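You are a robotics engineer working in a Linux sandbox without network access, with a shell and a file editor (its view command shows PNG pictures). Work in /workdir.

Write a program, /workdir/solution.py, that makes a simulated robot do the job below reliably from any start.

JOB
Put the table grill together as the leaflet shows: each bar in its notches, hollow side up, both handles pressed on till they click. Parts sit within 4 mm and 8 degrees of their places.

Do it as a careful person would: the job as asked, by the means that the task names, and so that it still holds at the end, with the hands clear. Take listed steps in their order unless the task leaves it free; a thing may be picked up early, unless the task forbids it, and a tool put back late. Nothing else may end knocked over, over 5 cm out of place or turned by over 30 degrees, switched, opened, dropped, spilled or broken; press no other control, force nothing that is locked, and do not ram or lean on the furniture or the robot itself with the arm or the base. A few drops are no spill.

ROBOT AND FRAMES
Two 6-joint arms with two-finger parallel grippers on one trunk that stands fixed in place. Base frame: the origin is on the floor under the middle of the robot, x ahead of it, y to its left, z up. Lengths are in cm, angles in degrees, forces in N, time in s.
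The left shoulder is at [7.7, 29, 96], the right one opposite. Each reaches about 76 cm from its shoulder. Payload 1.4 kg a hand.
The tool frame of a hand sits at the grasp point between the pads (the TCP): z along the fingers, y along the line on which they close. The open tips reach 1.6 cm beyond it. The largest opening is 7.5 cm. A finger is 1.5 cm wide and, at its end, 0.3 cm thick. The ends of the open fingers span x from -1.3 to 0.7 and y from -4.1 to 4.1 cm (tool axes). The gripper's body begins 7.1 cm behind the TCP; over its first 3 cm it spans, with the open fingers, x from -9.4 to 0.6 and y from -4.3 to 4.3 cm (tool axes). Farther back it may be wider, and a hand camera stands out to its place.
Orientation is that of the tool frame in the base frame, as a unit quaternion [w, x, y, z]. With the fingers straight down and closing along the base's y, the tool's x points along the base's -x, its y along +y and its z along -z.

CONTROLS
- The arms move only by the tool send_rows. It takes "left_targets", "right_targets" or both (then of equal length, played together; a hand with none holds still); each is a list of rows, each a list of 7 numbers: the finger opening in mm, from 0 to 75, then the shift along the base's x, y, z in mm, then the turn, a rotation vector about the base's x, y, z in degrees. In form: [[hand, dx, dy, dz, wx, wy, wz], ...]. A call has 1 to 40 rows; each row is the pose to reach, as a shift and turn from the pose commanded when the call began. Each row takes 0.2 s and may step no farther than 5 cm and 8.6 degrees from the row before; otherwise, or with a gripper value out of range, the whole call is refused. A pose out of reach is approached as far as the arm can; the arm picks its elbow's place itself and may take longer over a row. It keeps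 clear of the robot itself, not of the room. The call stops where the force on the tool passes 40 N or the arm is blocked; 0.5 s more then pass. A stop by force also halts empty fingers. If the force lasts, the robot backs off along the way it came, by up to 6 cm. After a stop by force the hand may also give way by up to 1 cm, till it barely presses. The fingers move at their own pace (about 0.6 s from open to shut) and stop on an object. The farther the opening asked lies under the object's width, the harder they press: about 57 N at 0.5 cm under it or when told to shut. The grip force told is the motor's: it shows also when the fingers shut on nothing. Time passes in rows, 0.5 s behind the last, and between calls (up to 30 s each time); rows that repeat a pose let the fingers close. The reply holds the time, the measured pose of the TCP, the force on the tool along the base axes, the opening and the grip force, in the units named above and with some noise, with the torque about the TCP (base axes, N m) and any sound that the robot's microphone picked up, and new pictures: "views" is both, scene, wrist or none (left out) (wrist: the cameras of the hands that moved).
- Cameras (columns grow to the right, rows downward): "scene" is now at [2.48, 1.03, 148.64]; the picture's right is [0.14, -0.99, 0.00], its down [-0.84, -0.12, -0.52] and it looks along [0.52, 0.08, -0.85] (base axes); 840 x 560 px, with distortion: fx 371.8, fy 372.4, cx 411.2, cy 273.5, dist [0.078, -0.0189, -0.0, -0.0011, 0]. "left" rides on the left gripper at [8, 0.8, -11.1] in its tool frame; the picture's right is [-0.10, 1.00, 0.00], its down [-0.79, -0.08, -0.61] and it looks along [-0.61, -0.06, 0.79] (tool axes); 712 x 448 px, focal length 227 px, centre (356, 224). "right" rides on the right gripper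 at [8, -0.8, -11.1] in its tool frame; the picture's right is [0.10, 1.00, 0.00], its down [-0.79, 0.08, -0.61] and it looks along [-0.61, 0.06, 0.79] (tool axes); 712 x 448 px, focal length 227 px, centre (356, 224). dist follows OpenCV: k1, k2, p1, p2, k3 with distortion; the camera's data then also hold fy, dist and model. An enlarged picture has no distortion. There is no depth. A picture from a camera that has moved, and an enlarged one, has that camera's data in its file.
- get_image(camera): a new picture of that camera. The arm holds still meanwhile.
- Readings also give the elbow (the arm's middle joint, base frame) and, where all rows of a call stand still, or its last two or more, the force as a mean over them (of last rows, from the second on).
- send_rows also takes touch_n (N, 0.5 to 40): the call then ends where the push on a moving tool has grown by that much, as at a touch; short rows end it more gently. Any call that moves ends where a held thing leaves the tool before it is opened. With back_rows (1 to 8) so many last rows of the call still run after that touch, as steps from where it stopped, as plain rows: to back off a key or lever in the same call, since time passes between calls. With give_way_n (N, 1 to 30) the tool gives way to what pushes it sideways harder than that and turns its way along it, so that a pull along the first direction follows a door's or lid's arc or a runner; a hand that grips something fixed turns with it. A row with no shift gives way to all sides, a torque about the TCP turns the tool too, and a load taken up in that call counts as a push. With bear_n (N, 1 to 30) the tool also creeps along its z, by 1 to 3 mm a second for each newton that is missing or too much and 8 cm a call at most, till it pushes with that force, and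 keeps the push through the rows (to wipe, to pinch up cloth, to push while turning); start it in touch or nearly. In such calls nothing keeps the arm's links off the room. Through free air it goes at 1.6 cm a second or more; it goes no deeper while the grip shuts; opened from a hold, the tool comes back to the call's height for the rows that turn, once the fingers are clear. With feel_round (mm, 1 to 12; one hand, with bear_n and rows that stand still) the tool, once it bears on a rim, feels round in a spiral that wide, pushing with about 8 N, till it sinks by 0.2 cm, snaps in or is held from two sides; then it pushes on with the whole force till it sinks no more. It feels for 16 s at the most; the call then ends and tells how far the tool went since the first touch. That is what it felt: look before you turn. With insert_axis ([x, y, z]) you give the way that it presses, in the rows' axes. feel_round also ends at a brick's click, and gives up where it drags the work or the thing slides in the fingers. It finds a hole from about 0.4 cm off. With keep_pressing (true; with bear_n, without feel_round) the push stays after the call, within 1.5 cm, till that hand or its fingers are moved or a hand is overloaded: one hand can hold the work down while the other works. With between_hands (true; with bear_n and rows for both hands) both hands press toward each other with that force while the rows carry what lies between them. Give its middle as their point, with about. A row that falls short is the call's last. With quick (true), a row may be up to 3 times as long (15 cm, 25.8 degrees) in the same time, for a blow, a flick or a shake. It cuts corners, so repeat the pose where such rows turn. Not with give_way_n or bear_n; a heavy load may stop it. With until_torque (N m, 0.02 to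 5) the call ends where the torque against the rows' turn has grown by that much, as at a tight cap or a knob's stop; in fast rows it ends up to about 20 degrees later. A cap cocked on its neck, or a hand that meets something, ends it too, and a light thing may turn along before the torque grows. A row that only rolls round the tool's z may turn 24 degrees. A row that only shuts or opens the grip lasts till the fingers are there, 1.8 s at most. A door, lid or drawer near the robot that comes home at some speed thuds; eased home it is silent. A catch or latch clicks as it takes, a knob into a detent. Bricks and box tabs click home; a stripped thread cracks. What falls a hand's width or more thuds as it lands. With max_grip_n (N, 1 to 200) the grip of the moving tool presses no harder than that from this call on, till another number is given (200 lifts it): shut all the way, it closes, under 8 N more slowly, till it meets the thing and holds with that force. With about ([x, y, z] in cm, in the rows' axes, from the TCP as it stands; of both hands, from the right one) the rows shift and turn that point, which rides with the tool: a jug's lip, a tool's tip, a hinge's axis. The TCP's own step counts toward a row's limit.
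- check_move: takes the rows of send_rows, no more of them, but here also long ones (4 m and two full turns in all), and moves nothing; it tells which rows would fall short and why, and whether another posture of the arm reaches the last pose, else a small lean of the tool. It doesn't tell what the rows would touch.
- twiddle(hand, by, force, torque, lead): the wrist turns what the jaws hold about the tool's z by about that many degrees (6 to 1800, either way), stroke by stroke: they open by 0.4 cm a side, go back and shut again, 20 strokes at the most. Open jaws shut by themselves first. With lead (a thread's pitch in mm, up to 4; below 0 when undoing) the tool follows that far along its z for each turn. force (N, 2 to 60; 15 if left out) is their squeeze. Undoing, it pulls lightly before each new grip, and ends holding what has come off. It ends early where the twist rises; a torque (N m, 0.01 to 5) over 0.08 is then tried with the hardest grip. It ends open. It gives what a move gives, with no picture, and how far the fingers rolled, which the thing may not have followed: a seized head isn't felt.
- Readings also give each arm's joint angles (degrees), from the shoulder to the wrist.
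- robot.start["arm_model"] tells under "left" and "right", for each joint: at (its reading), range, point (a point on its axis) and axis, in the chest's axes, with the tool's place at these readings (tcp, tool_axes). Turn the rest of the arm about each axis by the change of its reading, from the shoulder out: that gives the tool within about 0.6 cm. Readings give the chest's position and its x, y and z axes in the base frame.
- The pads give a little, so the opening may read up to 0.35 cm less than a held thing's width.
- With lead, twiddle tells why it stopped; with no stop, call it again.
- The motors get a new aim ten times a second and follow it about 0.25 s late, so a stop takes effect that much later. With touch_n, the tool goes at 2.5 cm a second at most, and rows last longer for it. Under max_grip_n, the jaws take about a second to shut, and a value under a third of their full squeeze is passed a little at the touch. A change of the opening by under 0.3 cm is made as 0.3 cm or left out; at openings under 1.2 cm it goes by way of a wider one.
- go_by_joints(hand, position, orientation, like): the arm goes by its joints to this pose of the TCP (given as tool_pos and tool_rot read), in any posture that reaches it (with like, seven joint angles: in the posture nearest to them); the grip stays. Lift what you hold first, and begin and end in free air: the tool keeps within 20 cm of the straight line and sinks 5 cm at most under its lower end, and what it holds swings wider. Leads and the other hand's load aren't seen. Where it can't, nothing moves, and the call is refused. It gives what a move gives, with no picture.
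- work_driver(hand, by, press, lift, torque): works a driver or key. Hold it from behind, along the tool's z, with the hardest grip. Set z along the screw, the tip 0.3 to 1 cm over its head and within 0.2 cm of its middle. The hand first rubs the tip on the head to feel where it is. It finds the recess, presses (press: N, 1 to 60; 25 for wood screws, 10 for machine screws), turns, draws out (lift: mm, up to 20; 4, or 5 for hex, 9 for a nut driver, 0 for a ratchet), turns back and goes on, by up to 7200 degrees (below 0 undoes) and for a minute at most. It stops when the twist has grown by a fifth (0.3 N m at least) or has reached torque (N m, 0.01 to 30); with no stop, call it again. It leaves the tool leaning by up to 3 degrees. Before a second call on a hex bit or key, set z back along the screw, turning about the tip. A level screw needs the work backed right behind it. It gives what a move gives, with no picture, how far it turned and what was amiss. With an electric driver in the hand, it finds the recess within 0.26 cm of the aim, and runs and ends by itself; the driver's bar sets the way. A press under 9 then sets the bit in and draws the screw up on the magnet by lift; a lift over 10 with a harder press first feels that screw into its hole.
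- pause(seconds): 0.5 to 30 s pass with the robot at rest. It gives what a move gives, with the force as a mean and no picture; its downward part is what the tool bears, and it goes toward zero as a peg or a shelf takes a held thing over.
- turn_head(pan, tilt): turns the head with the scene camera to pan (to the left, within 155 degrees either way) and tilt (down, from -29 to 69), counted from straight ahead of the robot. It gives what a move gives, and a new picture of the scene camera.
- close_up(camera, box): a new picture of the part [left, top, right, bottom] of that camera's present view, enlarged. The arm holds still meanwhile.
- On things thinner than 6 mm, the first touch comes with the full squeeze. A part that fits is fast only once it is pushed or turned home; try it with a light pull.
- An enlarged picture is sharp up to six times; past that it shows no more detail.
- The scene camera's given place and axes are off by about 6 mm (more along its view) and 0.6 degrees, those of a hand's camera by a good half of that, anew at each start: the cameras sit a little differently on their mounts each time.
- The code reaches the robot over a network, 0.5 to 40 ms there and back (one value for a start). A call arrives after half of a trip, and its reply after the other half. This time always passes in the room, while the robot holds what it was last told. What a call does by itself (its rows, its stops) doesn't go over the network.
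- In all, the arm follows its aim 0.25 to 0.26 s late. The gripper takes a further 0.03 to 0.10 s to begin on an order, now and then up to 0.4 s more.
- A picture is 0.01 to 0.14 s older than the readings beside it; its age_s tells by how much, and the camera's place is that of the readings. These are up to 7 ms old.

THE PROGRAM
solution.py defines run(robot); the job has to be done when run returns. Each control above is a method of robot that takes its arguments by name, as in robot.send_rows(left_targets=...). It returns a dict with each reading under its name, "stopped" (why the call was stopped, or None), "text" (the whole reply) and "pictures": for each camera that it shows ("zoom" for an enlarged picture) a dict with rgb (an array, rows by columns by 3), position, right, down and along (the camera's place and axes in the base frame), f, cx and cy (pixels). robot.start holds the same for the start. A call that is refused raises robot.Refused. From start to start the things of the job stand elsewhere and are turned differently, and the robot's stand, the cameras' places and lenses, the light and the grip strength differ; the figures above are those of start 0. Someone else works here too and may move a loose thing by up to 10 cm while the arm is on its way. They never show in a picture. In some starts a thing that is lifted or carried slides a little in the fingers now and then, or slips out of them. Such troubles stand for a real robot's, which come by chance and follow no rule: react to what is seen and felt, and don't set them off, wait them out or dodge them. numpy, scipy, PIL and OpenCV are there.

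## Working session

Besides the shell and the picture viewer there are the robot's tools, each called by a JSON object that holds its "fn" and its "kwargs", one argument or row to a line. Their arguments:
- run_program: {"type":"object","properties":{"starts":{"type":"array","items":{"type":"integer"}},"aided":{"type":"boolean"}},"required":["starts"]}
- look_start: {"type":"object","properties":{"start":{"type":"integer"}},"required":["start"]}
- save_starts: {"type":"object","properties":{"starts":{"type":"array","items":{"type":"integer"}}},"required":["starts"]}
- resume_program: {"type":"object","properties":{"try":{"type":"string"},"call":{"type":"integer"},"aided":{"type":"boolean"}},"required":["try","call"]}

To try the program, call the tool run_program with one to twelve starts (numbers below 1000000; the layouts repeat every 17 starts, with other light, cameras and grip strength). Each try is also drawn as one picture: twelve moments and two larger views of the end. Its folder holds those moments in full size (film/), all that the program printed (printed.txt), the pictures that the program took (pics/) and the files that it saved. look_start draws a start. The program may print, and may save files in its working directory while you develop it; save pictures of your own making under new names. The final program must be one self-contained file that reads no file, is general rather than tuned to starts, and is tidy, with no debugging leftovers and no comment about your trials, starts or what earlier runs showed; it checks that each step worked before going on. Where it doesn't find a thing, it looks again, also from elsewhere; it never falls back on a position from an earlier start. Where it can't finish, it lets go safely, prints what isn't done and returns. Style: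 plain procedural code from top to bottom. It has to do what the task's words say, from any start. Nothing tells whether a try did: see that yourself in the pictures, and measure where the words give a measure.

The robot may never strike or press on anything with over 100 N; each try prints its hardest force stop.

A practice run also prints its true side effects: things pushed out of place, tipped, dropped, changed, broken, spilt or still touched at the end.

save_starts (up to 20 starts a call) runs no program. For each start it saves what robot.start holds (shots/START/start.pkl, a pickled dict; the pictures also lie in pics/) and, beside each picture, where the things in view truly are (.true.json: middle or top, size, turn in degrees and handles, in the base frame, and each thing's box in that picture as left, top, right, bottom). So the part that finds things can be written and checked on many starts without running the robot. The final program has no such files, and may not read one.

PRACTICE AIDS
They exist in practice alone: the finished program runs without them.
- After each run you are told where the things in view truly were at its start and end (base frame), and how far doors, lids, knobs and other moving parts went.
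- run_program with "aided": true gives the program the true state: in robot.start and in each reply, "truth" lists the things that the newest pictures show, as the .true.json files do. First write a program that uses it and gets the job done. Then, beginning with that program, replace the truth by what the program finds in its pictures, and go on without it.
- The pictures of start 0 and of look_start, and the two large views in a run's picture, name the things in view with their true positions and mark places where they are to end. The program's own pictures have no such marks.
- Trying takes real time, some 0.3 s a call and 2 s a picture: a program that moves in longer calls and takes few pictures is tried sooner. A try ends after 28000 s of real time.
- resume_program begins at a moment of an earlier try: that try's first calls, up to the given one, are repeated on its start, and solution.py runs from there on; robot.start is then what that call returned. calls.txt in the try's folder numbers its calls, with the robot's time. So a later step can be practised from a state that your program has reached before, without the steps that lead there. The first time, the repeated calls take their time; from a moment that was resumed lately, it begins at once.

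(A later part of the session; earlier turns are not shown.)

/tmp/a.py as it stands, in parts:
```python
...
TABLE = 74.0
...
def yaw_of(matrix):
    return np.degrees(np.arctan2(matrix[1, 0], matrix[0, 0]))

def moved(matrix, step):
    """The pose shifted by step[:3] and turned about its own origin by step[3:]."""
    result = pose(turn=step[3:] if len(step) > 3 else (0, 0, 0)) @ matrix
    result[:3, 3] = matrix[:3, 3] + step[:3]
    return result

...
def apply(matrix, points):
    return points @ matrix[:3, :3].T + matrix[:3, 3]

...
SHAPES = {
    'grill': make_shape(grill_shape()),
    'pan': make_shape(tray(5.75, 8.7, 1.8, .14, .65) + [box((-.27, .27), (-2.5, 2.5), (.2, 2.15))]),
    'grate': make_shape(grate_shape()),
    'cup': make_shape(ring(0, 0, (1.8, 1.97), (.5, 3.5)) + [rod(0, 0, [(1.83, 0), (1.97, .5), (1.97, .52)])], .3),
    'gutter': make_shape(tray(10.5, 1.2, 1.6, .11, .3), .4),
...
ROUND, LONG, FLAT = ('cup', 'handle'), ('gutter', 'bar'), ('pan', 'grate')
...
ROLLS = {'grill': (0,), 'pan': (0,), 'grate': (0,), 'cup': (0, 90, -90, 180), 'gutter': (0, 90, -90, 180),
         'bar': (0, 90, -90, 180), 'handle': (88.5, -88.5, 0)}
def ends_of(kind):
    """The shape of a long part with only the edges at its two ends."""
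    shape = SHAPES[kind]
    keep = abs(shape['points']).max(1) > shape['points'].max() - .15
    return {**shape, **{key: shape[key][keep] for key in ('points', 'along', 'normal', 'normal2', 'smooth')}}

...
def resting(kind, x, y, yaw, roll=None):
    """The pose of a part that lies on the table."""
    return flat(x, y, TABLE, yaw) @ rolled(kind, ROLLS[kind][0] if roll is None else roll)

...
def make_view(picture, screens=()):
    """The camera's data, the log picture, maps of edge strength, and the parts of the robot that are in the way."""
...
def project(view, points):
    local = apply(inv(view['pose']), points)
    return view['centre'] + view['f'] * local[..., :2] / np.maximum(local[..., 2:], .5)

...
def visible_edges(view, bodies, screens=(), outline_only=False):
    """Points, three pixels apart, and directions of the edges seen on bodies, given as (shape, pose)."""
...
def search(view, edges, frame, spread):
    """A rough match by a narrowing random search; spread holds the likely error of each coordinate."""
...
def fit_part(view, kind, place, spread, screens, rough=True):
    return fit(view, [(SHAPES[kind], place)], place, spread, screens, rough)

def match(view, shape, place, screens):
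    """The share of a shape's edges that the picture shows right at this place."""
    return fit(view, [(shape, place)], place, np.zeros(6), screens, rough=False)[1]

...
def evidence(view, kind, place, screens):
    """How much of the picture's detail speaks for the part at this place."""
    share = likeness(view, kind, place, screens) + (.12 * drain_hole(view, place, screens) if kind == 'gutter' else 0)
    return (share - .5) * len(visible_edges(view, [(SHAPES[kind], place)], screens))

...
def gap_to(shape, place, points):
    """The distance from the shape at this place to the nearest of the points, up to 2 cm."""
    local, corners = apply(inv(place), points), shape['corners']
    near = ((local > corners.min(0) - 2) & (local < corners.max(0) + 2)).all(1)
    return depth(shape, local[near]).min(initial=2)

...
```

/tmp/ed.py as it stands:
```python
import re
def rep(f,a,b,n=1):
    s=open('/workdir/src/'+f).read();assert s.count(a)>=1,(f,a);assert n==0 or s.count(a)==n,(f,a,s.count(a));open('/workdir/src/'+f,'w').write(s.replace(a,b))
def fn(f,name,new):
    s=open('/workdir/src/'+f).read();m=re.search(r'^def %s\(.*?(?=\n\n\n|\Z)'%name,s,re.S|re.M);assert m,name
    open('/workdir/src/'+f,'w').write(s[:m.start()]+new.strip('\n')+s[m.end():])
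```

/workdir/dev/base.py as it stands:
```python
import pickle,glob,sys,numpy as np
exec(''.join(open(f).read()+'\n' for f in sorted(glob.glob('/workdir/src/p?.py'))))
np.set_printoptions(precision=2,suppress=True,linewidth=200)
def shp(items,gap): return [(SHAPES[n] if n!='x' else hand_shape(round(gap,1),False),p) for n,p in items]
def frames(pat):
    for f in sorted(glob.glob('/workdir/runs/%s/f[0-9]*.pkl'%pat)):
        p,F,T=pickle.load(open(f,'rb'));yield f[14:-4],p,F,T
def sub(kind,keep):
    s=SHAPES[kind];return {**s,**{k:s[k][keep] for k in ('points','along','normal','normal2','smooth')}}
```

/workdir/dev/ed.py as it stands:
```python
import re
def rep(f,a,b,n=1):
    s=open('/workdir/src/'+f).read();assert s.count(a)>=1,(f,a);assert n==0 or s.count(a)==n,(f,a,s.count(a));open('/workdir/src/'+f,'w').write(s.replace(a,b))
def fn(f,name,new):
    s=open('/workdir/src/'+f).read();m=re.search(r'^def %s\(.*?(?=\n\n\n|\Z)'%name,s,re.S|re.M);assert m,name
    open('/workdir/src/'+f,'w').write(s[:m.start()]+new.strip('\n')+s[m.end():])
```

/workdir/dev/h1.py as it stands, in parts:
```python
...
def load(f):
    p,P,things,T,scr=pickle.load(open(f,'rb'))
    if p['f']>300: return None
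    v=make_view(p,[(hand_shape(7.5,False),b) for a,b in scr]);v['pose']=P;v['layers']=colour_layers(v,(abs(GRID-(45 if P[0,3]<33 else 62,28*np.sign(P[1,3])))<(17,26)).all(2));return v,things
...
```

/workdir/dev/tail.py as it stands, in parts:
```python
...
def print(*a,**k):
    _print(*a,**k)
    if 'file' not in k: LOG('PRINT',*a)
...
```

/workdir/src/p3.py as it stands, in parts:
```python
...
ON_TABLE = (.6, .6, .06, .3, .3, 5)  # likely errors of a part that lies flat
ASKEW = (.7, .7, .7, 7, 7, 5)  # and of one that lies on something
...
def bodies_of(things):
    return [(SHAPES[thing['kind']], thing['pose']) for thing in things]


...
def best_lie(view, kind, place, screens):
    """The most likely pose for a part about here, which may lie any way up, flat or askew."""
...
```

```bash
cd /workdir; grep -n -E "=== slot|table|FALLEN|INSPECT|PLAN|PRINT|SITS" runs/048_start1047/log.txt | awk '/slot 3/{f=1} /slot 7/{f=0} f' | cut -c1-230; grep -n -B9 "PRINT the bar is no longer" runs/048_start1047/log.txt | cut -c1-170 | head -40
```

```text
338: 809  506 === slot 3 gutter call 233 122 MB
339: 815  506   INSPECT 234 gutter [36.01  0.61 73.98] roll -0 -> -1 None -1:229 -3:229 -1:229 177:48 179:45 -118:43
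340: 815  506 PLAN gutter 0.7 right (34.5 -1.8 76.0 y83 t25 l-1) (50.4 -5.9 83.2 y89 t25 l0) 
397: 908  574   SITS True 269 gutter est [-9.12 -0.17  7.19] tilt 0 0.82 0.82 0.83
404: 932  591 table  gri(61,-4,-1) han(39,-17,-107 r89) bar(44,20,-0) bar(47,24,6) han(42,15,-118 r89) bar(44,-45,0) bar(49,-25,3) bar(48,-38,8) bar(47,33,13) 
405: 932  591 === slot 4 bar call 277 122 MB
406: 937  591   INSPECT 278 bar [ 43.78 -44.91  73.99] roll 0 -> 0 None 8:168 0:129 -0:127 -77:59 101:43 -165:35
407: 937  591 PLAN bar 5.4 right (40.3 -44.0 77.0 y0 t30 l0) (57.1 -11.6 86.1 y-1 t30 l0) 
455:1013  636   SITS True 302 bar est [-0.22 -9.01  9.06] tilt 0 0.71 0.71 0.75
463:1036  651 table  gri(61,-4,-1) han(40,-17,72 r88) bar(44,20,-0) han(42,15,-119 r89) bar(47,24,6) bar(48,-38,8) bar(49,-25,3) bar(47,33,13) 
464:1037  651 === slot 5 bar call 309 194 MB
465:1042  651   INSPECT 310 bar [ 48.62 -37.46  72.3 ] roll 0 -> 8 None 8:191 1:116 1:115 -80:58 -170:41 91:15
466:1042  651 PLAN bar 0.8 right (46.6 -38.1 74.7 y8 t39 l8) (58.7 -8.9 85.5 y-1 t38 l0) 
479:1061  669 PRINT the bar is no longer where it was
487:1086  683 table  gri(61,-4,-1) han(40,-17,72 r88) bar(44,20,-0) han(42,15,-118 r88) bar(47,24,6) bar(48,-38,8) bar(49,-25,3) bar(47,33,13) 
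488:1086  683 === slot 5 bar call 323 139 MB
489:1091  683   INSPECT 324 bar [ 48.62 -37.5   72.32] roll 0 -> 8 None 8:182 1:119 1:119 -169:64 -80:35 92:15
490:1091  683 PLAN bar 0.8 right (46.6 -38.1 74.7 y8 t40 l8) (58.7 -8.9 85.5 y-1 t38 l0) 
503:1110  700 PRINT the bar is no longer where it was
511:1131  714 table  gri(61,-4,-1) han(40,-17,72 r88) bar(44,20,-0) han(42,15,-118 r89) bar(47,24,6) bar(48,-38,8) bar(49,-25,3) bar(47,33,13) 
512:1131  714 === slot 5 bar call 337 190 MB
513:1136  714   INSPECT 338 bar [ 48.54 -37.51  72.32] roll 0 -> 8 None 8:166 1:110 1:109 -169:64 -80:31 92:12
514:1136  714 PLAN bar 0.8 right (46.5 -38.1 74.6 y8 t41 l8) (58.7 -8.9 85.5 y-1 t38 l0) 
527:1156  732 PRINT the bar is no longer where it was
535:1186  746 table  gri(61,-4,-1) han(40,-17,72 r88) bar(44,20,-0) han(42,15,-118 r89) bar(47,24,6) bar(48,-38,8) bar(49,-25,3) bar(47,33,13) 
539:1204  762 table HAND355 gri(61,-4,-1) bar*(44,20,-0) han*(42,15,-119 r89) bar*(48,24,5) bar*(48,33,13) MISSING bar handle
543:1213  767 table HAND357 gri(61,-4,-1) MISSING bar handle
547:1231  781 table HAND361 gri(61,-4,-1) han*(40,-17,73 r88) bar*(49,-25,3) bar*(48,-38,9) MISSING bar handle
551:1241  786 table HAND363 gri(61,-4,-1) MISSING bar handle
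554:1266  813 table ALL gri(61,-4,-1) bar*(44,20,-0) han(40,-17,72 r88) bar*(49,-25,3) han*(42,15,-119 r89) bar*(48,24,5) bar(48,-38,8) bar*(48,33,13)
555:1266  813 === slot 5 bar call 371 260 MB
556:1270  813   INSPECT 372 bar [ 48.89 -37.45  72.31] roll 0 -> 8 None 8:193 1:114 1:109 -80:56 -170:33 92:31
557:1270  813 PLAN bar 0.7 right (47.0 -38.1 74.8 y8 t36 l8) (58.7 -8.9 85.5 y-1 t38 l0) 
605:1345  857   SITS False 396 bar est [-0.99 -5.38  9.04] tilt 0 0.69 0.74 0.71
606:1345  857 PRINT the bar does not sit as it should
617:1371  873 table  gri(61,-4,-1) han(40,-17,72 r88) bar(44,20,-0) han(42,15,-118 r89) bar(47,24,6) bar(49,-25,3) bar(47,33,13) 
621:1388  889 table HAND408 gri(61,-4,-1) bar*(44,20,-0) bar*(47,24,5) han*(42,15,-120 r89) bar*(47,33,13) MISSING bar handle
625:1396  894 table HAND410 gri(61,-4,-1) MISSING bar handle
629:1412  907 table HAND414 gri(61,-4,-1) han*(40,-17,73 r88) bar*(49,-25,3) MISSING bar handle
633:1419  912 table HAND416 gri(61,-4,-1) MISSING bar handle
636:1447  939 table ALL gri(61,-4,-1) bar(60,-9,-1) bar*(44,20,-0) han*(40,-17,73 r88) bar*(47,24,5) han*(42,15,-120 r89) bar*(49,-25,3) bar(47,33,13)
637:1447  939 === slot 5 bar call 424 242 MB
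638:1447  939 PLAN bar 2.4 right (57.7 -8.9 85.5 y-1 t38 l0) (58.7 -8.9 85.5 y-1 t38 l0) 
686:1512  981   SITS True 448 bar est [-0.11 -5.39  9.05] tilt 0 0.74 0.76 0.72
695:1534  998 table  gri(61,-4,-1) han(40,-17,72 r88) bar(44,20,-0) han(42,15,-118 r89) bar(47,24,6) bar(49,-25,3) bar(47,33,13) 
696:1534  998 === slot 6 bar call 456 174 MB
697:1540  998   INSPECT 457 bar [ 48.69 -25.32  73.98] roll -0 -> -1 None -1:148 -1:148 5:133 -73:47 166:41 107:34
698:1540  998 PLAN bar 1.0 right (46.7 -25.4 76.4 y3 t44 l-1) (58.8 -5.3 85.5 y-1 t44 l0) 
746:1611 1048   SITS True 481 bar est [-0.1  -1.78  9.05] tilt 0 0.75 0.74 0.74
756:1635 1065 table  gri(61,-4,-1) han(40,-17,72 r88) bar(44,20,-0) han(42,15,-118 r89) bar(47,24,6) bar(47,33,13) 
470-1056  666   v314 fit bar 1 0.58 485 [ 0.05 -0.06  0.22 -0.22  0.53  0.06]
471-1056  666   v314 fit bar 1 0.58 464 [ 0.32 -0.02  0.22 -0.27  0.45  0.03]
472-1056  666   v314 fit bar 1 0.74 396 [ 0.2  -0.4   1.31 -7.77  0.7   0.28]
473-1059  669     glide [ 1.74 -0.09 -2.41] left [-0.08  0.07  0.09] want [ 1.29  6.63 -3.89 -2.59  1.81  0.49] short [ 0.17 -0.29  0.1   0.3   0.31  0.08]
474-1061  669   v316 fit grill 13 0.68 2367 [-0.04  0.09 -0.16  0.13 -0.07 -0.05]
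475-1061  669    locate [ 0.04 -0.09  0.13 -0.13  0.07  0.05] err [-0.4   0.22 -0.58  1.81 -1.58  5.35 -0.56 -0.59 -0.19]
476-1061  669   v316 fit bar 1 0.49 562 [-0.18 -0.05  0.15 -0.67  0.21  0.29]
477-1061  669   v316 fit bar 1 0.43 497 [ 0.35  0.09  0.11 -0.06  0.31  1.99]
478-1061  669   v316 fit bar 1 0.62 327 [ 2.02 -0.04  0.96 -6.59  1.91  0.91]
479:1061  669 PRINT the bar is no longer where it was
--
494-1105  698   v328 fit bar 1 0.53 468 [ 0.03 -0.11  0.22 -0.22  0.38 -0.2 ]
495-1105  698   v328 fit bar 1 0.57 452 [ 0.15 -0.1   0.23 -0.33  0.47 -0.02]
496-1105  698   v328 fit bar 1 0.75 384 [ 0.25 -0.41  1.34 -8.01  1.02  0.36]
497-1107  700     glide [ 2.39 -0.11 -1.06] left [-0.18  0.03 -0.06] want [ 4.42  4.13 -4.37 -0.98  8.81 -1.26] short [ 0.02 -0.08  0.06  0.43  0.1  -0.06]
498-1109  700   v330 fit grill 13 0.73 2442 [-0.01  0.03 -0.04 -0.05  0.05  0.06]
499-1109  700    locate [ 0.02 -0.04  0.06  0.05 -0.05 -0.06] err [-0.4   0.17 -0.5   1.67 -1.61  5.41 -0.57 -0.56 -0.25]
500-1109  700   v330 fit bar 1 0.71 523 [-0.14 -0.04  0.05 -0.    0.08 -0.04]
501-1110  700   v330 fit bar 1 0.71 552 [-0.38 -0.07  0.06  0.03 -0.08 -0.06]
502-1110  700   v330 fit bar 1 0.78 570 [-0.99 -0.18  0.15 -0.24 -0.6  -0.11]
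503:1110  700 PRINT the bar is no longer where it was
--
518-1151  730   v342 fit bar 1 0.51 449 [ 0.18 -0.14  0.23 -0.27  0.41 -0.19]
519-1151  730   v342 fit bar 1 0.52 395 [ 1.4  -0.    0.25 -0.4   0.38 -0.03]
520-1151  730   v342 fit bar 1 0.75 359 [ 0.37 -0.47  1.39 -8.68  2.16  0.45]
521-1153  732     glide [ 2.72 -0.11 -1.03] left [-0.08 -0.06 -0.1 ] want [ 4.9   4.58 -5.51  0.    9.61 -1.52] short [-0.04  0.08  0.05  0.04  0.11 -0.2 ]
522-1155  732   v344 fit grill 13 0.73 2448 [-0.    0.04 -0.03  0.05  0.11 -0.04]
523-1155  732    locate [ 0.01 -0.03  0.05 -0.05 -0.11  0.04] err [-0.39  0.13 -0.49  1.7  -1.57  5.36 -0.61 -0.61 -0.21]
524-1156  732   v344 fit bar 1 0.71 508 [-0.09 -0.02  0.03 -0.01  0.02 -0.03]
525-1156  732   v344 fit bar 1 0.77 564 [-1.1  -0.17  0.06  0.09 -0.2  -0.06]
526-1156  732   v344 fit bar 1 0.76 563 [-1.06 -0.15  0.11  0.49 -0.69 -0.1 ]
527:1156  732 PRINT the bar is no longer where it was
```

```bash
cd /workdir; cat > dev/z5.py <<'P'
exec(open('/workdir/dev/base.py').read())
p,P,t,others,T=pickle.load(open('/workdir/runs/048_start1047/z310.pkl','rb'))
v=make_view(p);v['pose']=P;sc=bodies_of(others);kind='bar';print(t['pose'][:3,3],p['f'],p['rgb'].shape)
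x,y,_=apply(t['pose'],SHAPES[kind]['middle']);st=resting(kind,x,y,yaw_of(t['pose']),0);ims=[]
for s,sp in ((st,ON_TABLE),(moved(st,(0,0,1)),ASKEW)):
    q=fit_part(v,kind,s,sp,sc)[0];print(q[:3,3],np.degrees(np.arctan2(q[2,1],q[2,2])),match(v,SHAPES[kind],q,sc),match(v,ends_of(kind),q,sc),evidence(v,kind,q,sc))
    im=cv2.resize(p['rgb'][:,:,::-1],None,fx=2,fy=2,interpolation=cv2.INTER_CUBIC)
    px=project(v,visible_edges(v,[(SHAPES[kind],q)],sc)[:,:3])
    for u,w in px: cv2.circle(im,(int((u+.25)*16),int((w+.25)*16)),7,(0,0,255),-1,cv2.LINE_AA,3)
    if not ims: lo,hi=(2*px.min(0)-30).astype(int),(2*px.max(0)+30).astype(int);ims.append(cv2.resize(p['rgb'][:,:,::-1],None,fx=2,fy=2,interpolation=cv2.INTER_CUBIC)[lo[1]:hi[1],lo[0]:hi[0]])
    ims.append(im[lo[1]:hi[1],lo[0]:hi[0]])
cv2.imwrite('/workdir/pics/o1.png',np.hstack(ims))
P
python dev/z5.py
```

```text
[ 47.79 -38.18  74.  ] 2245.4 (564, 840, 3)
[ 47.78 -38.14  73.98] 0.567843736651935 0.6827757912166088 0.6686480059951313 117.0241244715095
[ 48.66 -37.45  72.26] 8.205409703924586 0.7980595499599623 0.6162487465507482 189.3388915053947
```

View /workdir/pics/o1.png

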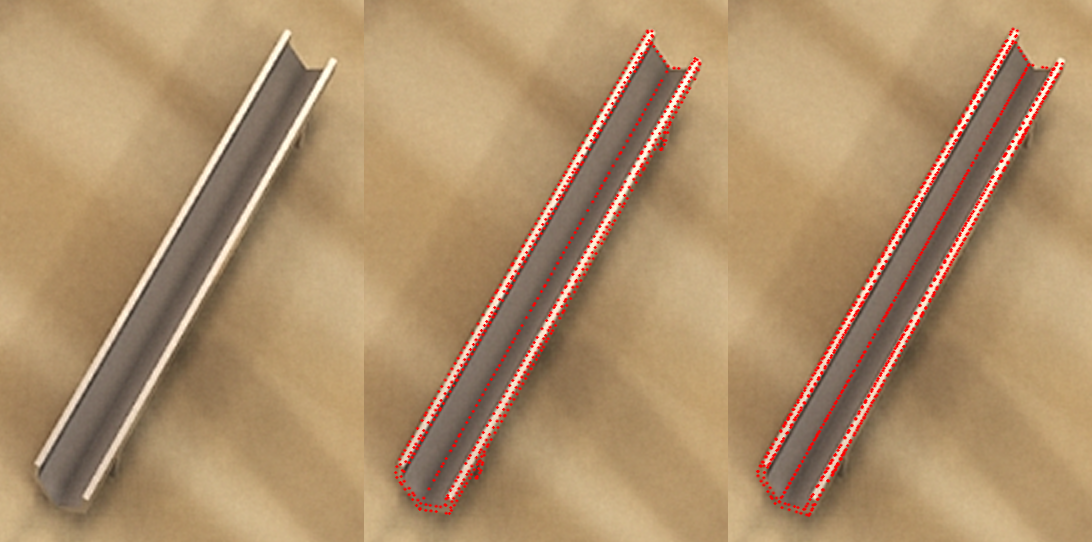

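```bash
cd /workdir; cat > dev/z6.py <<'P'
exec(open('/workdir/dev/base.py').read())
import re,os
n=0
for f in sorted(glob.glob('/workdir/runs/0[2-4]*/log.txt')):
    for l in open(f):
        m=re.search(r'INSPECT (\d+) (\w+) \[\s*(\S+)\s+(\S+)\s+(\S+?)\s*\] roll (\S+) -> (\S+)',l)
        if not m or m[2] in ROUND: continue
        n+=1;z,roll=float(m[5]),float(m[7]);near=min(ROLLS[m[2]],key=lambda r:abs((roll-r+180)%360-180))
        if abs((roll-near+180)%360-180)<2.5 and abs(z-resting(m[2],0,0,0,near)[2,3])<.12: continue
        zf=os.path.dirname(f)+'/z%03d.pkl'%int(m[1])
        if not os.path.exists(zf): continue
        p,P,t,others,T=pickle.load(open(zf,'rb'))
        v=make_view(p);v['pose']=P;sc=bodies_of(others);q=best_lie(v,m[2],t['pose'],sc);pts=apply(q,SHAPES[m[2]]['points'])
        print(f[14:-8],m[1],m[2],'z %.1f roll %.0f pitch %.0f'%(z,roll,np.degrees(np.arcsin(q[2,0]))),'low %.2f'%(pts[:,2].min()-TABLE),'gap %.2f'%min(gap_to(s,pl,pts) for s,pl in sc),l.split('->')[1].strip()[:90])
print(n)
P
python dev/z6.py 2>&1 | tail -50 | cut -c1-190
```

```text
036_start82 97 grate z 74.2 roll -0 pitch -0 low 0.16 gap 0.86 -0 None -0:1294 -0:1290 -0:1288
036_start82 245 bar z 73.9 roll -1 pitch -0 low -0.18 gap 2.00 -1 None -1:276 -1:275 -1:275 162:-23 90:-41 102:-43
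036_start82 368 bar z 73.8 roll -1 pitch 0 low -0.17 gap 1.42 -1 None -1:256 -1:248 -2:148 165:0 180:-44 -104:-51
036_start82 399 bar z 73.9 roll -1 pitch 0 low -0.15 gap 2.00 -1 None -1:245 -1:242 -1:242 -90:-50 -87:-69 -179:-77
036_start84 124 gutter z 73.9 roll -1 pitch -0 low -0.19 gap 2.00 -1 None -1:320 -1:314 -0:286 -102:181 78:100 -180:62
036_start84 163 bar z 73.9 roll -1 pitch -0 low -0.15 gap 2.00 -1 None -1:213 -1:208 -2:100 162:44 -90:-64 -78:-66
036_start84 334 bar z 73.8 roll 0 pitch 0 low -0.19 gap 2.00 0 None 0:203 0:202 -10:51 170:-55 -100:-73 86:-79
036_start85 58 grate z 74.2 roll 0 pitch -0 low 0.18 gap 2.00 0 None 0:1264 0:1262 0:1259
036_start85 211 bar z 73.9 roll 1 pitch 0 low -0.15 gap 1.55 1 None 1:252 1:251 1:168 73:6 -162:-19 -102:-23
036_start85 283 bar z 73.9 roll -1 pitch 0 low -0.15 gap 2.00 -1 None -1:190 -1:185 -1:183 179:3 -95:-7 180:-12
036_start86 261 bar z 73.9 roll 0 pitch 0 low -0.15 gap 2.00 0 None 0:290 0:289 1:275 -99:41 168:-7 76:-10
044_start1047 32 bar z 72.3 roll 8 pitch 2 low -2.06 gap 2.00 8 None 8:177 1:109 1:105 -169:56 -80:32 92:9
044_start1063 36 gutter z 75.5 roll 10 pitch -1 low 1.06 gap 1.75 10 None 10:179 -99:62 0:47 0:46 -90:38 -170:13
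044_start1063 37 bar z 73.2 roll 7 pitch -1 low -1.05 gap 2.00 7 None 7:180 1:106 1:106 -177:24 87:12 88:-2
045_start1047 32 bar z 75.8 roll -131 pitch 8 low -1.68 gap 2.00 -131 ([48.8, 24.6, 75.0], 0) -131:40 16:20 90:8 -180:8 -0:7 178:6
045_start1063 32 bar z 77.0 roll -110 pitch -0 low -0.00 gap 2.00 -110 ([41.5, 24.5, 75.0], 0) -110:26 -179:25 -0:17 -6:13 0:11 -90:11
045_start1063 35 grate z 74.2 roll 17 pitch -13 low -4.29 gap 1.43 17 ([69.1, -23.7, 75.1], 0) 17:84 0:-45 0:-49
045_start83 32 pan z 73.9 roll 0 pitch 0 low -0.13 gap 2.00 0 ([62.3, 34.1, 75.1], 0) -0:99 -0:88 0:86
045_start83 35 grate z 74.3 roll 17 pitch -12 low -4.30 gap 2.00 17 ([69.0, -29.7, 75.1], 0) 17:60 0:-75 -0:-97
046_start1063 34 pan z 73.9 roll -0 pitch 0 low -0.12 gap 2.00 -0 ([61.3, 36.9, 75.1], 0) 0:117 -0:116 -0:115
046_start5 29 pan z 73.9 roll 0 pitch 0 low -0.15 gap 2.00 0 ([65.7, 32.8, 75.1], 0) 0:100 0:98 -5:82
046_start83 34 pan z 73.8 roll -0 pitch -0 low -0.23 gap 2.00 -0 ([62.3, 34.1, 75.1], 0) -1:99 -0:80 -0:78
047_start88 153 gutter z 73.9 roll 0 pitch 0 low -0.19 gap 2.00 0 None 0:319 0:312 -0:295 -106:132 71:114 180:52
047_start88 189 bar z 73.9 roll -1 pitch 0 low -0.15 gap 2.00 -1 None -2:194 -1:172 -1:172 174:-34 110:-73 -76:-80
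047_start88 249 bar z 73.9 roll 1 pitch 0 low -0.14 gap 2.00 1 None 1:273 1:273 1:272 -163:-21 -101:-42 -180:-62
047_start89 159 gutter z 73.9 roll -0 pitch -0 low -0.15 gap 2.00 -0 None -0:319 -0:317 -1:302 69:212 179:49 -110:49
047_start89 223 bar z 73.8 roll 1 pitch -0 low -0.19 gap 2.00 1 None 1:335 1:334 1:255 -173:-1 92:-17 -85:-30
047_start89 256 bar z 73.9 roll 0 pitch -0 low -0.16 gap 1.00 0 None 0:387 0:384 0:383 -179:71 -90:-3 -179:-4
047_start89 288 bar z 73.9 roll 1 pitch -0 low -0.16 gap 2.00 1 None 1:230 1:226 1:226 -170:-9 -98:-25 -91:-27
047_start91 194 gutter z 73.9 roll 0 pitch -0 low -0.17 gap 1.84 0 None -0:291 -1:291 0:288 72:193 -108:143 -179:46
047_start91 313 bar z 73.9 roll -1 pitch -0 low -0.15 gap 2.00 -1 None -1:244 -1:243 -1:178 -97:-25 99:-30 90:-33
047_start91 345 bar z 73.9 roll -1 pitch 0 low -0.17 gap 2.00 -1 None -1:197 -1:194 -1:178 -105:3 165:-6 -90:-36
047_start91 378 bar z 73.9 roll -1 pitch 0 low -0.16 gap 2.00 -1 None -1:175 -1:175 -1:170 168:-13 -180:-52 -108:-54
048_start1047 310 bar z 72.3 roll 8 pitch 2 low -2.08 gap 2.00 8 None 8:191 1:116 1:115 -80:58 -170:41 91:15
048_start1047 324 bar z 72.3 roll 8 pitch 3 low -2.13 gap 2.00 8 None 8:182 1:119 1:119 -169:64 -80:35 92:15
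048_start1047 338 bar z 72.3 roll 8 pitch 3 low -2.23 gap 2.00 8 None 8:166 1:110 1:109 -169:64 -80:31 92:12
048_start1047 372 bar z 72.3 roll 8 pitch 2 low -2.11 gap 2.00 8 None 8:193 1:114 1:109 -80:56 -170:33 92:31
048_start1083 89 grate z 74.2 roll 0 pitch 0 low 0.14 gap 2.00 0 None 0:735 0:735 0:730
048_start87 198 gutter z 73.8 roll 0 pitch -0 low -0.17 gap 2.00 0 None 0:330 0:329 2:329 70:238 -109:147 -180:70
048_start87 267 bar z 73.9 roll 1 pitch 0 low -0.16 gap 2.00 1 None 1:304 1:304 1:297 -161:50 -101:8 78:5
048_start87 301 bar z 73.9 roll 0 pitch 0 low -0.14 gap 1.81 0 None 0:303 0:300 0:299 92:-33 93:-44 -82:-76
048_start87 335 bar z 73.9 roll 1 pitch -0 low -0.15 gap 1.20 1 None 1:225 1:221 1:220 -180:-4 89:-29 103:-32
048_start87 396 bar z 73.9 roll 1 pitch 0 low -0.18 gap 2.00 1 None 1:236 1:232 1:87 -161:6 -107:-17 -92:-64
048_start90 128 grate z 74.1 roll 0 pitch 0 low 0.12 gap 2.00 0 None 0:1061 0:1061 0:1061
048_start90 198 gutter z 73.9 roll -0 pitch 0 low -0.16 gap 2.00 -0 None -0:323 -1:323 -0:321 71:239 -109:143 179:61
048_start90 235 bar z 73.8 roll -0 pitch 0 low -0.16 gap 2.00 -0 None -0:234 -0:230 5:86 93:-26 -179:-44 -173:-48
048_start90 265 bar z 73.9 roll 1 pitch -0 low -0.15 gap 1.07 1 None 1:265 1:263 2:171 -162:-2 -101:-55 90:-55
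048_start90 296 bar z 73.9 roll 1 pitch 0 low -0.16 gap 2.00 1 None 1:261 1:258 1:258 -166:-0 -106:-9 -92:-15
048_start90 327 bar z 73.9 roll -1 pitch 0 low -0.16 gap 2.00 -1 None -1:228 -1:221 -1:221 167:1 -106:-24 -90:-41
1131
```

```bash
cd /workdir; python dev/z6.py 2>&1 | awk '{for(i=1;i<=NF;i++){if($i=="low")l=$(i+1); if($i=="pitch")p=$(i+1); if($i=="roll")r=$(i+1)} if(l<-.3||l>.3||p>1||p<-1||(r>2&&r<85)||(r<-2&&r>-85)) print}' | grep -v "^04[4-8]" | cut -c1-170
```

```text
023_start7 381 bar z 75.0 roll 8 pitch -0 low -0.08 gap 2.00 8 ([37.2, 33.4, 75.0], 0) 8:242 -99:216 1:124 -162:103 -95:26 90:-19
023_start9 350 bar z 71.1 roll 14 pitch 0 low -0.11 gap 2.00 14 ([40.2, 35.5, 75.0], 0) 14:50 -1:16 -96:-80 -90:-94 169:-127 179:-129
024_start22 200 gutter z 74.1 roll 4 pitch -0 low -0.14 gap 2.00 4 None 4:319 1:209 70:190 -109:97 -174:-11 -180:-23
024_start28 174 gutter z 75.7 roll 3 pitch -0 low -0.13 gap 2.00 3 None 3:327 72:275 0:227 -112:177 -178:34 179:0
028_start27 141 grate z 77.0 roll 25 pitch -2 low -2.05 gap 1.24 25 None 25:174 1:-326
028_start27 152 grate z 76.1 roll 25 pitch -3 low -2.24 gap 1.24 25 None 25:20 -1:-440
028_start27 169 grate z 75.3 roll 7 pitch -0 low 0.09 gap 0.13 7 None 7:1106 -1:-117
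033_start59 310 bar z 75.9 roll -165 pitch -11 low -3.15 gap 1.09 -165 None -165:-110 1:-131 1:-135 -180:-167 -106:-180 -91:-198
033_start59 345 bar z 76.0 roll -175 pitch 7 low -1.13 gap 2.00 -175 None -175:-42 73:-58 21:-62 -91:-89 90:-112 2:-167
```

```bash
cd /workdir; python - <<'P'
exec(open('/workdir/dev/ed.py').read())
fn('p3.py','best_lie','''def is_propped(kind, place, others):
    """Whether a part at this place stays above the table and touches something that could hold it askew."""
    points = apply(place, SHAPES[kind]['points'])
    return points[:, 2].min() > TABLE - .5 and any(gap_to(shape, other, points) < .7 for shape, other in others)


def best_lie(view, kind, place, screens):
    """The most likely pose for a part about here, which may lie any way up, flat or askew."""
    x, y, _ = apply(place, SHAPES[kind]['middle'])
    starts = [resting(kind, x, y, yaw_of(place) + turn, roll) for roll in ROLLS[kind]
              for turn in (range(0, 180, 30) if kind in ROUND and roll % 180 else [0])]
    fits = [(fit_part(view, kind, start, ON_TABLE, screens)[0], 1) for start in starts]
    fits.append((fit_part(view, kind, starts[0], ON_TABLE, screens, rough=False)[0], .9))
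    for start in starts * (kind not in ROUND):
        found = fit_part(view, kind, moved(start, (0, 0, 1)), ASKEW, screens)[0]
        fits.append((found, .7 if is_propped(kind, found, screens) else .2))
    return max(fits, key=lambda item: item[1] * evidence(view, kind, item[0], screens))[0]
''')
P
sed -i 's/runs\/0\[2-4\]\*/runs\/0[2-4][0-9]*/; s/abs(z-resting(m\[2\],0,0,0,near)\[2,3\])<.12/abs(z-resting(m[2],0,0,0,near)[2,3])<.3/' dev/z6.py; sed -i "s/'z %.1f roll %.0f pitch %.0f'%(z,roll,/'was z %.1f roll %.0f now z %.1f r %.0f pitch %.0f'%(z,roll,q[2,3],np.degrees(np.arctan2(q[2,1],q[2,2])),/" dev/z6.py; python dev/z6.py | cut -c1-170
```

```text
020_start10 69 grate was z 74.4 roll -0 now z 74.0 r 0 pitch 0 low -0.00 gap 2.00 -0 ([76.3, -32.9, 75.1], 0) -0:1208 -0:1208
020_start10 84 grate was z 74.4 roll -0 now z 74.0 r 0 pitch -0 low 0.00 gap 1.43 -0 ([71.0, -32.7, 75.1], 0) -0:1223 -0:1218
020_start14 44 grate was z 74.4 roll -0 now z 74.2 r 0 pitch 0 low 0.15 gap 2.00 -0 ([77.8, -13.9, 75.1], 0) -0:1320 -0:1320
020_start14 72 grate was z 74.4 roll -0 now z 74.2 r 0 pitch 0 low 0.15 gap 2.00 -0 ([77.8, -13.9, 75.1], 0) -0:1320 -0:1319
020_start14 88 grate was z 74.3 roll -0 now z 74.1 r 0 pitch 0 low 0.14 gap 0.40 -0 ([67.5, -15.0, 75.1], 0) -0:1280 -0:1272
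020_start14 106 grate was z 74.3 roll -1 now z 74.1 r 0 pitch 0 low 0.11 gap 0.83 -1 ([68.7, -13.7, 75.1], 0) -0:1130 -1:1123
020_start15 48 grate was z 74.7 roll -0 now z 74.1 r 0 pitch -0 low 0.06 gap 2.00 -0 ([69.0, -29.7, 75.1], 0) -0:1193 -0:1182
020_start16 44 grate was z 73.4 roll -0 now z 74.1 r -0 pitch -0 low 0.05 gap 2.00 -0 ([66.0, -24.9, 75.1], 0) -0:1099 -0:1096
020_start3 149 grate was z 74.3 roll -0 now z 74.2 r 0 pitch 0 low 0.13 gap 2.00 -0 ([69.5, -39.3, 75.1], 0) -0:995 -0:990
023_start0 55 grate was z 74.4 roll -0 now z 74.2 r -0 pitch 0 low 0.15 gap 2.00 -0 ([67.1, -30.3, 75.1], 0) -0:1291 -0:1280
023_start1 42 grate was z 73.5 roll 0 now z 74.0 r 0 pitch -0 low -0.03 gap 2.00 0 ([65.1, -22.0, 75.1], 0) 0:1094 0:1089
023_start1 64 grate was z 73.6 roll 0 now z 74.1 r -0 pitch -0 low 0.02 gap 2.00 0 ([64.7, -22.0, 75.1], 0) 0:933 0:931
023_start15 44 grate was z 74.7 roll -0 now z 74.1 r 0 pitch -0 low 0.05 gap 2.00 -0 ([69.0, -29.7, 75.1], 0) -0:1186 -0:1174
023_start16 42 grate was z 73.4 roll -0 now z 74.1 r -0 pitch -0 low 0.08 gap 2.00 -0 ([66.0, -24.9, 75.1], 0) -0:1104 -0:1088
023_start3 70 grate was z 74.3 roll -0 now z 74.2 r 0 pitch 0 low 0.15 gap 2.00 -0 ([69.5, -39.3, 75.1], 0) -0:1008 -0:1002
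023_start4 43 grate was z 74.5 roll -0 now z 74.1 r -0 pitch 0 low 0.04 gap 2.00 -0 ([74.1, -18.7, 75.1], 0) -0:1182 -0:1169
023_start4 62 grate was z 74.5 roll -0 now z 74.1 r -0 pitch 0 low 0.03 gap 2.00 -0 ([70.1, -19.5, 75.1], 0) -0:1168 -0:1165
023_start5 69 grate was z 73.6 roll -0 now z 74.1 r -0 pitch 0 low 0.09 gap 2.00 -0 ([77.8, -32.0, 75.1], 0) -0:1061 -0:1054
023_start5 93 grate was z 73.6 roll -0 now z 74.1 r -0 pitch -0 low 0.11 gap 2.00 -0 ([77.8, -32.0, 75.1], 0) -0:1060 -0:1054
023_start5 109 grate was z 73.7 roll -0 now z 74.1 r -0 pitch 0 low 0.10 gap 2.00 -0 ([70.2, -31.6, 75.1], 0) -0:1101 -0:1096
023_start6 45 grate was z 73.7 roll 0 now z 74.1 r -0 pitch -0 low 0.05 gap 2.00 0 ([78.3, -31.7, 75.1], 0) 0:1121 0:1117
023_start6 73 grate was z 73.7 roll 0 now z 74.1 r -0 pitch 0 low 0.04 gap 2.00 0 ([78.3, -31.7, 75.1], 0) 0:1121 0:1116
023_start6 88 grate was z 73.7 roll 0 now z 74.1 r -0 pitch -0 low 0.04 gap 2.00 0 ([71.0, -31.5, 75.1], 0) 0:1135 0:1133
023_start7 45 grate was z 74.5 roll -1 now z 74.1 r -0 pitch 0 low 0.06 gap 2.00 -1 ([70.7, -40.5, 75.1], 0) -1:1226 -1:1137
023_start7 381 bar was z 75.0 roll 8 now z 73.9 r 1 pitch -0 low -0.08 gap 2.00 8 ([37.2, 33.4, 75.0], 0) 8:242 -99:216 1:124 -162:103 -95:26 90:-19
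023_start9 6 pan was z 73.6 roll -1 now z 74.0 r -0 pitch -0 low -0.04 gap 2.00 -1 ([61.3, 36.9, 75.1], 0) -1:253 -1:237
023_start9 350 bar was z 71.1 roll 14 now z 73.9 r -0 pitch 0 low -0.11 gap 2.00 14 ([40.2, 35.5, 75.0], 0) 14:50 -1:16 -96:-80 -90:-94 169:-127 179:-129
024_start19 48 grate was z 74.5 roll -0 now z 74.1 r -0 pitch -0 low 0.05 gap 2.00 -0 None -0:1109 -0:1103
024_start19 75 grate was z 74.5 roll -0 now z 74.1 r -0 pitch -0 low 0.04 gap 2.00 -0 None -0:1110 -0:1110
024_start19 91 grate was z 74.4 roll -0 now z 74.1 r -0 pitch -0 low 0.06 gap 2.00 -0 None -0:1160 -0:1148
024_start22 73 grate was z 73.6 roll -0 now z 74.1 r 0 pitch 0 low 0.03 gap 2.00 -0 None -0:968 -0:965
024_start22 98 grate was z 73.6 roll -0 now z 74.0 r 0 pitch 0 low 0.02 gap 2.00 -0 None -0:968 -0:965
024_start22 114 grate was z 73.6 roll -0 now z 74.0 r 0 pitch 0 low 0.02 gap 2.00 -0 None -0:1037 -0:1032
024_start22 200 gutter was z 74.1 roll 4 now z 73.9 r 0 pitch 0 low -0.12 gap 2.00 4 None 4:319 1:209 70:190 -109:97 -174:-11 -180:-23
024_start23 6 pan was z 74.6 roll 1 now z 74.0 r -0 pitch 0 low -0.02 gap 1.25 1 None -0:266 1:203
024_start23 46 grate was z 74.5 roll -2 now z 74.0 r -0 pitch -0 low 0.02 gap 2.00 -2 None -1:1088 -2:859
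024_start23 50 grate was z 74.4 roll -2 now z 74.0 r 0 pitch -0 low -0.07 gap 2.00 -2 None -1:1023 -2:817
024_start23 54 grate was z 74.4 roll -2 now z 74.1 r -0 pitch -0 low 0.04 gap 2.00 -2 None -1:1016 -2:825
024_start23 58 grate was z 74.5 roll -2 now z 74.0 r -0 pitch -0 low 0.02 gap 2.00 -2 None -1:1082 -2:866
024_start23 62 grate was z 74.4 roll -2 now z 74.0 r 0 pitch -0 low -0.05 gap 2.00 -2 None -1:1015 -2:807
024_start23 66 grate was z 74.4 roll -2 now z 74.1 r -0 pitch -0 low 0.05 gap 2.00 -2 None -1:1023 -2:822
024_start23 70 grate was z 74.5 roll -2 now z 74.0 r -0 pitch -0 low 0.00 gap 2.00 -2 None -1:1091 -2:865
024_start27 70 grate was z 74.5 roll -1 now z 74.0 r -0 pitch 0 low 0.01 gap 2.00 -1 None -0:1211 -1:1176
024_start27 85 grate was z 74.4 roll -1 now z 74.1 r -0 pitch -0 low 0.05 gap 1.80 -1 None -0:1214 -1:1170
024_start28 6 pan was z 74.4 roll 2 now z 74.0 r 0 pitch 0 low -0.06 gap 2.00 2 None 0:236 2:169
024_start28 45 grate was z 75.4 roll 1 now z 74.2 r 0 pitch 0 low 0.13 gap 2.00 1 None 0:991 1:706
024_start28 58 grate was z 75.4 roll 0 now z 74.1 r 0 pitch 0 low 0.07 gap 2.00 0 None -0:849 0:776
024_start28 174 gutter was z 75.7 roll 3 now z 73.9 r 1 pitch -0 low -0.13 gap 2.00 3 None 3:327 72:275 0:227 -112:177 -178:34 179:0
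024_start28 317 bar was z 74.4 roll -1 now z 73.9 r -1 pitch 0 low -0.16 gap 2.00 -1 None -1:164 -1:103 168:8 -92:-12 -90:-40 179:-79
024_start28 382 bar was z 75.2 roll -2 now z 73.9 r -1 pitch 0 low -0.13 gap 2.00 -2 None -2:190 -1:82 -92:5 -90:-36 174:-74 180:-86
024_start31 52 grate was z 73.7 roll -0 now z 74.2 r 0 pitch -0 low 0.15 gap 2.00 -0 None -1:1283 -0:1279
024_start31 82 grate was z 73.7 roll -0 now z 74.2 r 0 pitch -0 low 0.12 gap 2.00 -0 None -1:1280 -0:1276
024_start31 107 grate was z 73.7 roll -0 now z 74.2 r 0 pitch -0 low 0.13 gap 2.00 -0 None -1:1285 -0:1280
024_start31 124 grate was z 73.6 roll -0 now z 74.2 r 0 pitch -0 low 0.16 gap 2.00 -0 None -1:1267 -0:1265
024_start31 303 bar was z 72.8 roll 1 now z 74.0 r 1 pitch -0 low -0.02 gap 2.00 1 None 1:319 -98:164 1:158 104:107 -163:99 -180:68
028_start27 141 grate was z 77.0 roll 25 now z 76.2 r 24 pitch -3 low -2.36 gap 1.41 25 None 25:174 1:-326
028_start27 152 grate was z 76.1 roll 25 now z 76.5 r 26 pitch -2 low -2.21 gap 1.33 25 None 25:20 -1:-440
028_start27 169 grate was z 75.3 roll 7 now z 75.3 r 7 pitch -0 low 0.09 gap 0.12 7 None 7:1106 -1:-117
033_start59 310 bar was z 75.9 roll -165 now z 72.1 r 1 pitch -15 low -4.05 gap 1.03 -165 None -165:-110 1:-131 1:-135 -180:-167 -106:-180 -91:-198
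033_start59 345 bar was z 76.0 roll -175 now z 75.6 r -109 pitch 6 low -0.99 gap 2.00 -175 None -175:-42 73:-58 21:-62 -91:-89 90:-112 2:-167
044_start1047 32 bar was z 72.3 roll 8 now z 74.0 r 1 pitch 0 low -0.05 gap 2.00 8 None 8:177 1:109 1:105 -169:56 -80:32 92:9
044_start1063 36 gutter was z 75.5 roll 10 now z 74.0 r 0 pitch 0 low -0.03 gap 2.00 10 None 10:179 -99:62 0:47 0:46 -90:38 -170:13
044_start1063 37 bar was z 73.2 roll 7 now z 74.0 r 1 pitch 0 low -0.05 gap 2.00 7 None 7:180 1:106 1:106 -177:24 87:12 88:-2
045_start1047 32 bar was z 75.8 roll -131 now z 75.0 r -90 pitch 0 low -0.01 gap 2.00 -131 ([48.8, 24.6, 75.0], 0) -131:40 16:20 90:8 -180:8 -0:7 178:6
045_start1063 32 bar was z 77.0 roll -110 now z 74.0 r 0 pitch -0 low -0.00 gap 2.00 -110 ([41.5, 24.5, 75.0], 0) -110:26 -179:25 -0:17 -6:13 0:11 -90:11
045_start1063 35 grate was z 74.2 roll 17 now z 74.2 r 17 pitch -13 low -4.24 gap 1.55 17 ([69.1, -23.7, 75.1], 0) 17:84 0:-45 0:-49
045_start83 35 grate was z 74.3 roll 17 now z 74.1 r 18 pitch -13 low -4.66 gap 2.00 17 ([69.0, -29.7, 75.1], 0) 17:60 0:-75 -0:-97
048_start1047 310 bar was z 72.3 roll 8 now z 74.0 r 1 pitch 0 low -0.04 gap 2.00 8 None 8:191 1:116 1:115 -80:58 -170:41 91:15
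048_start1047 324 bar was z 72.3 roll 8 now z 74.0 r 1 pitch 0 low -0.05 gap 2.00 8 None 8:182 1:119 1:119 -169:64 -80:35 92:15
048_start1047 338 bar was z 72.3 roll 8 now z 74.0 r 1 pitch 0 low -0.05 gap 2.00 8 None 8:166 1:110 1:109 -169:64 -80:31 92:12
048_start1047 372 bar was z 72.3 roll 8 now z 74.0 r 1 pitch 0 low -0.05 gap 2.00 8 None 8:193 1:114 1:109 -80:56 -170:33 92:31
1131
```

```bash
cd /workdir; cat mk.sh; wc -l src/*.py; awk 'length>120{print FILENAME": "FNR}' src/*.py; diff -r src src_old10; ls runs | tail -12
```

```text
#!/bin/bash
# usage: mk.sh [extra python lines]
cd /workdir; for f in src/p?.py; do cat $f; echo; echo; done | cat -s > /tmp/a.py; python - <<'P'
import glob
open('/workdir/solution.py','w').write('\n\n\n'.join(open(f).read().strip('\n') for f in sorted(glob.glob('/workdir/src/p?.py')))+'\n')
P
if [ "$1" != final ]; then cat dev/tail.py >> solution.py; echo -e "$1" >> solution.py; fi
python -m py_compile solution.py && wc -l solution.py
  220 src/p1.py
  196 src/p2.py
  221 src/p3.py
  289 src/p4.py
  277 src/p5.py
  415 src/p6.py
 1618 total
diff -r src/p3.py src_old10/p3.py
162,167d161
< def is_propped(kind, place, others):
<     """Whether a part at this place stays above the table and touches something that could hold it askew."""
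<     points = apply(place, SHAPES[kind]['points'])
<     return points[:, 2].min() > TABLE - .5 and any(gap_to(shape, other, points) < .7 for shape, other in others)
< 
< 
173c167,169
<     fits = [(fit_part(view, kind, start, ON_TABLE, screens)[0], 1) for start in starts]
---
>     tries = [(start, ON_TABLE, 1) for start in starts]
>     tries += [(moved(start, (0, 0, 1)), ASKEW, .7) for start in starts if kind not in ROUND]
>     fits = [(fit_part(view, kind, start, spread, screens)[0], trust) for start, spread, trust in tries]
175,177d170
<     for start in starts * (kind not in ROUND):
<         found = fit_part(view, kind, moved(start, (0, 0, 1)), ASKEW, screens)[0]
<         fits.append((found, .7 if is_propped(kind, found, screens) else .2))
047_start89
047_start90
047_start91
047_start92
048_start1047
048_start1063
048_start1065
048_start1074
048_start1083
048_start83
048_start87
048_start90
```

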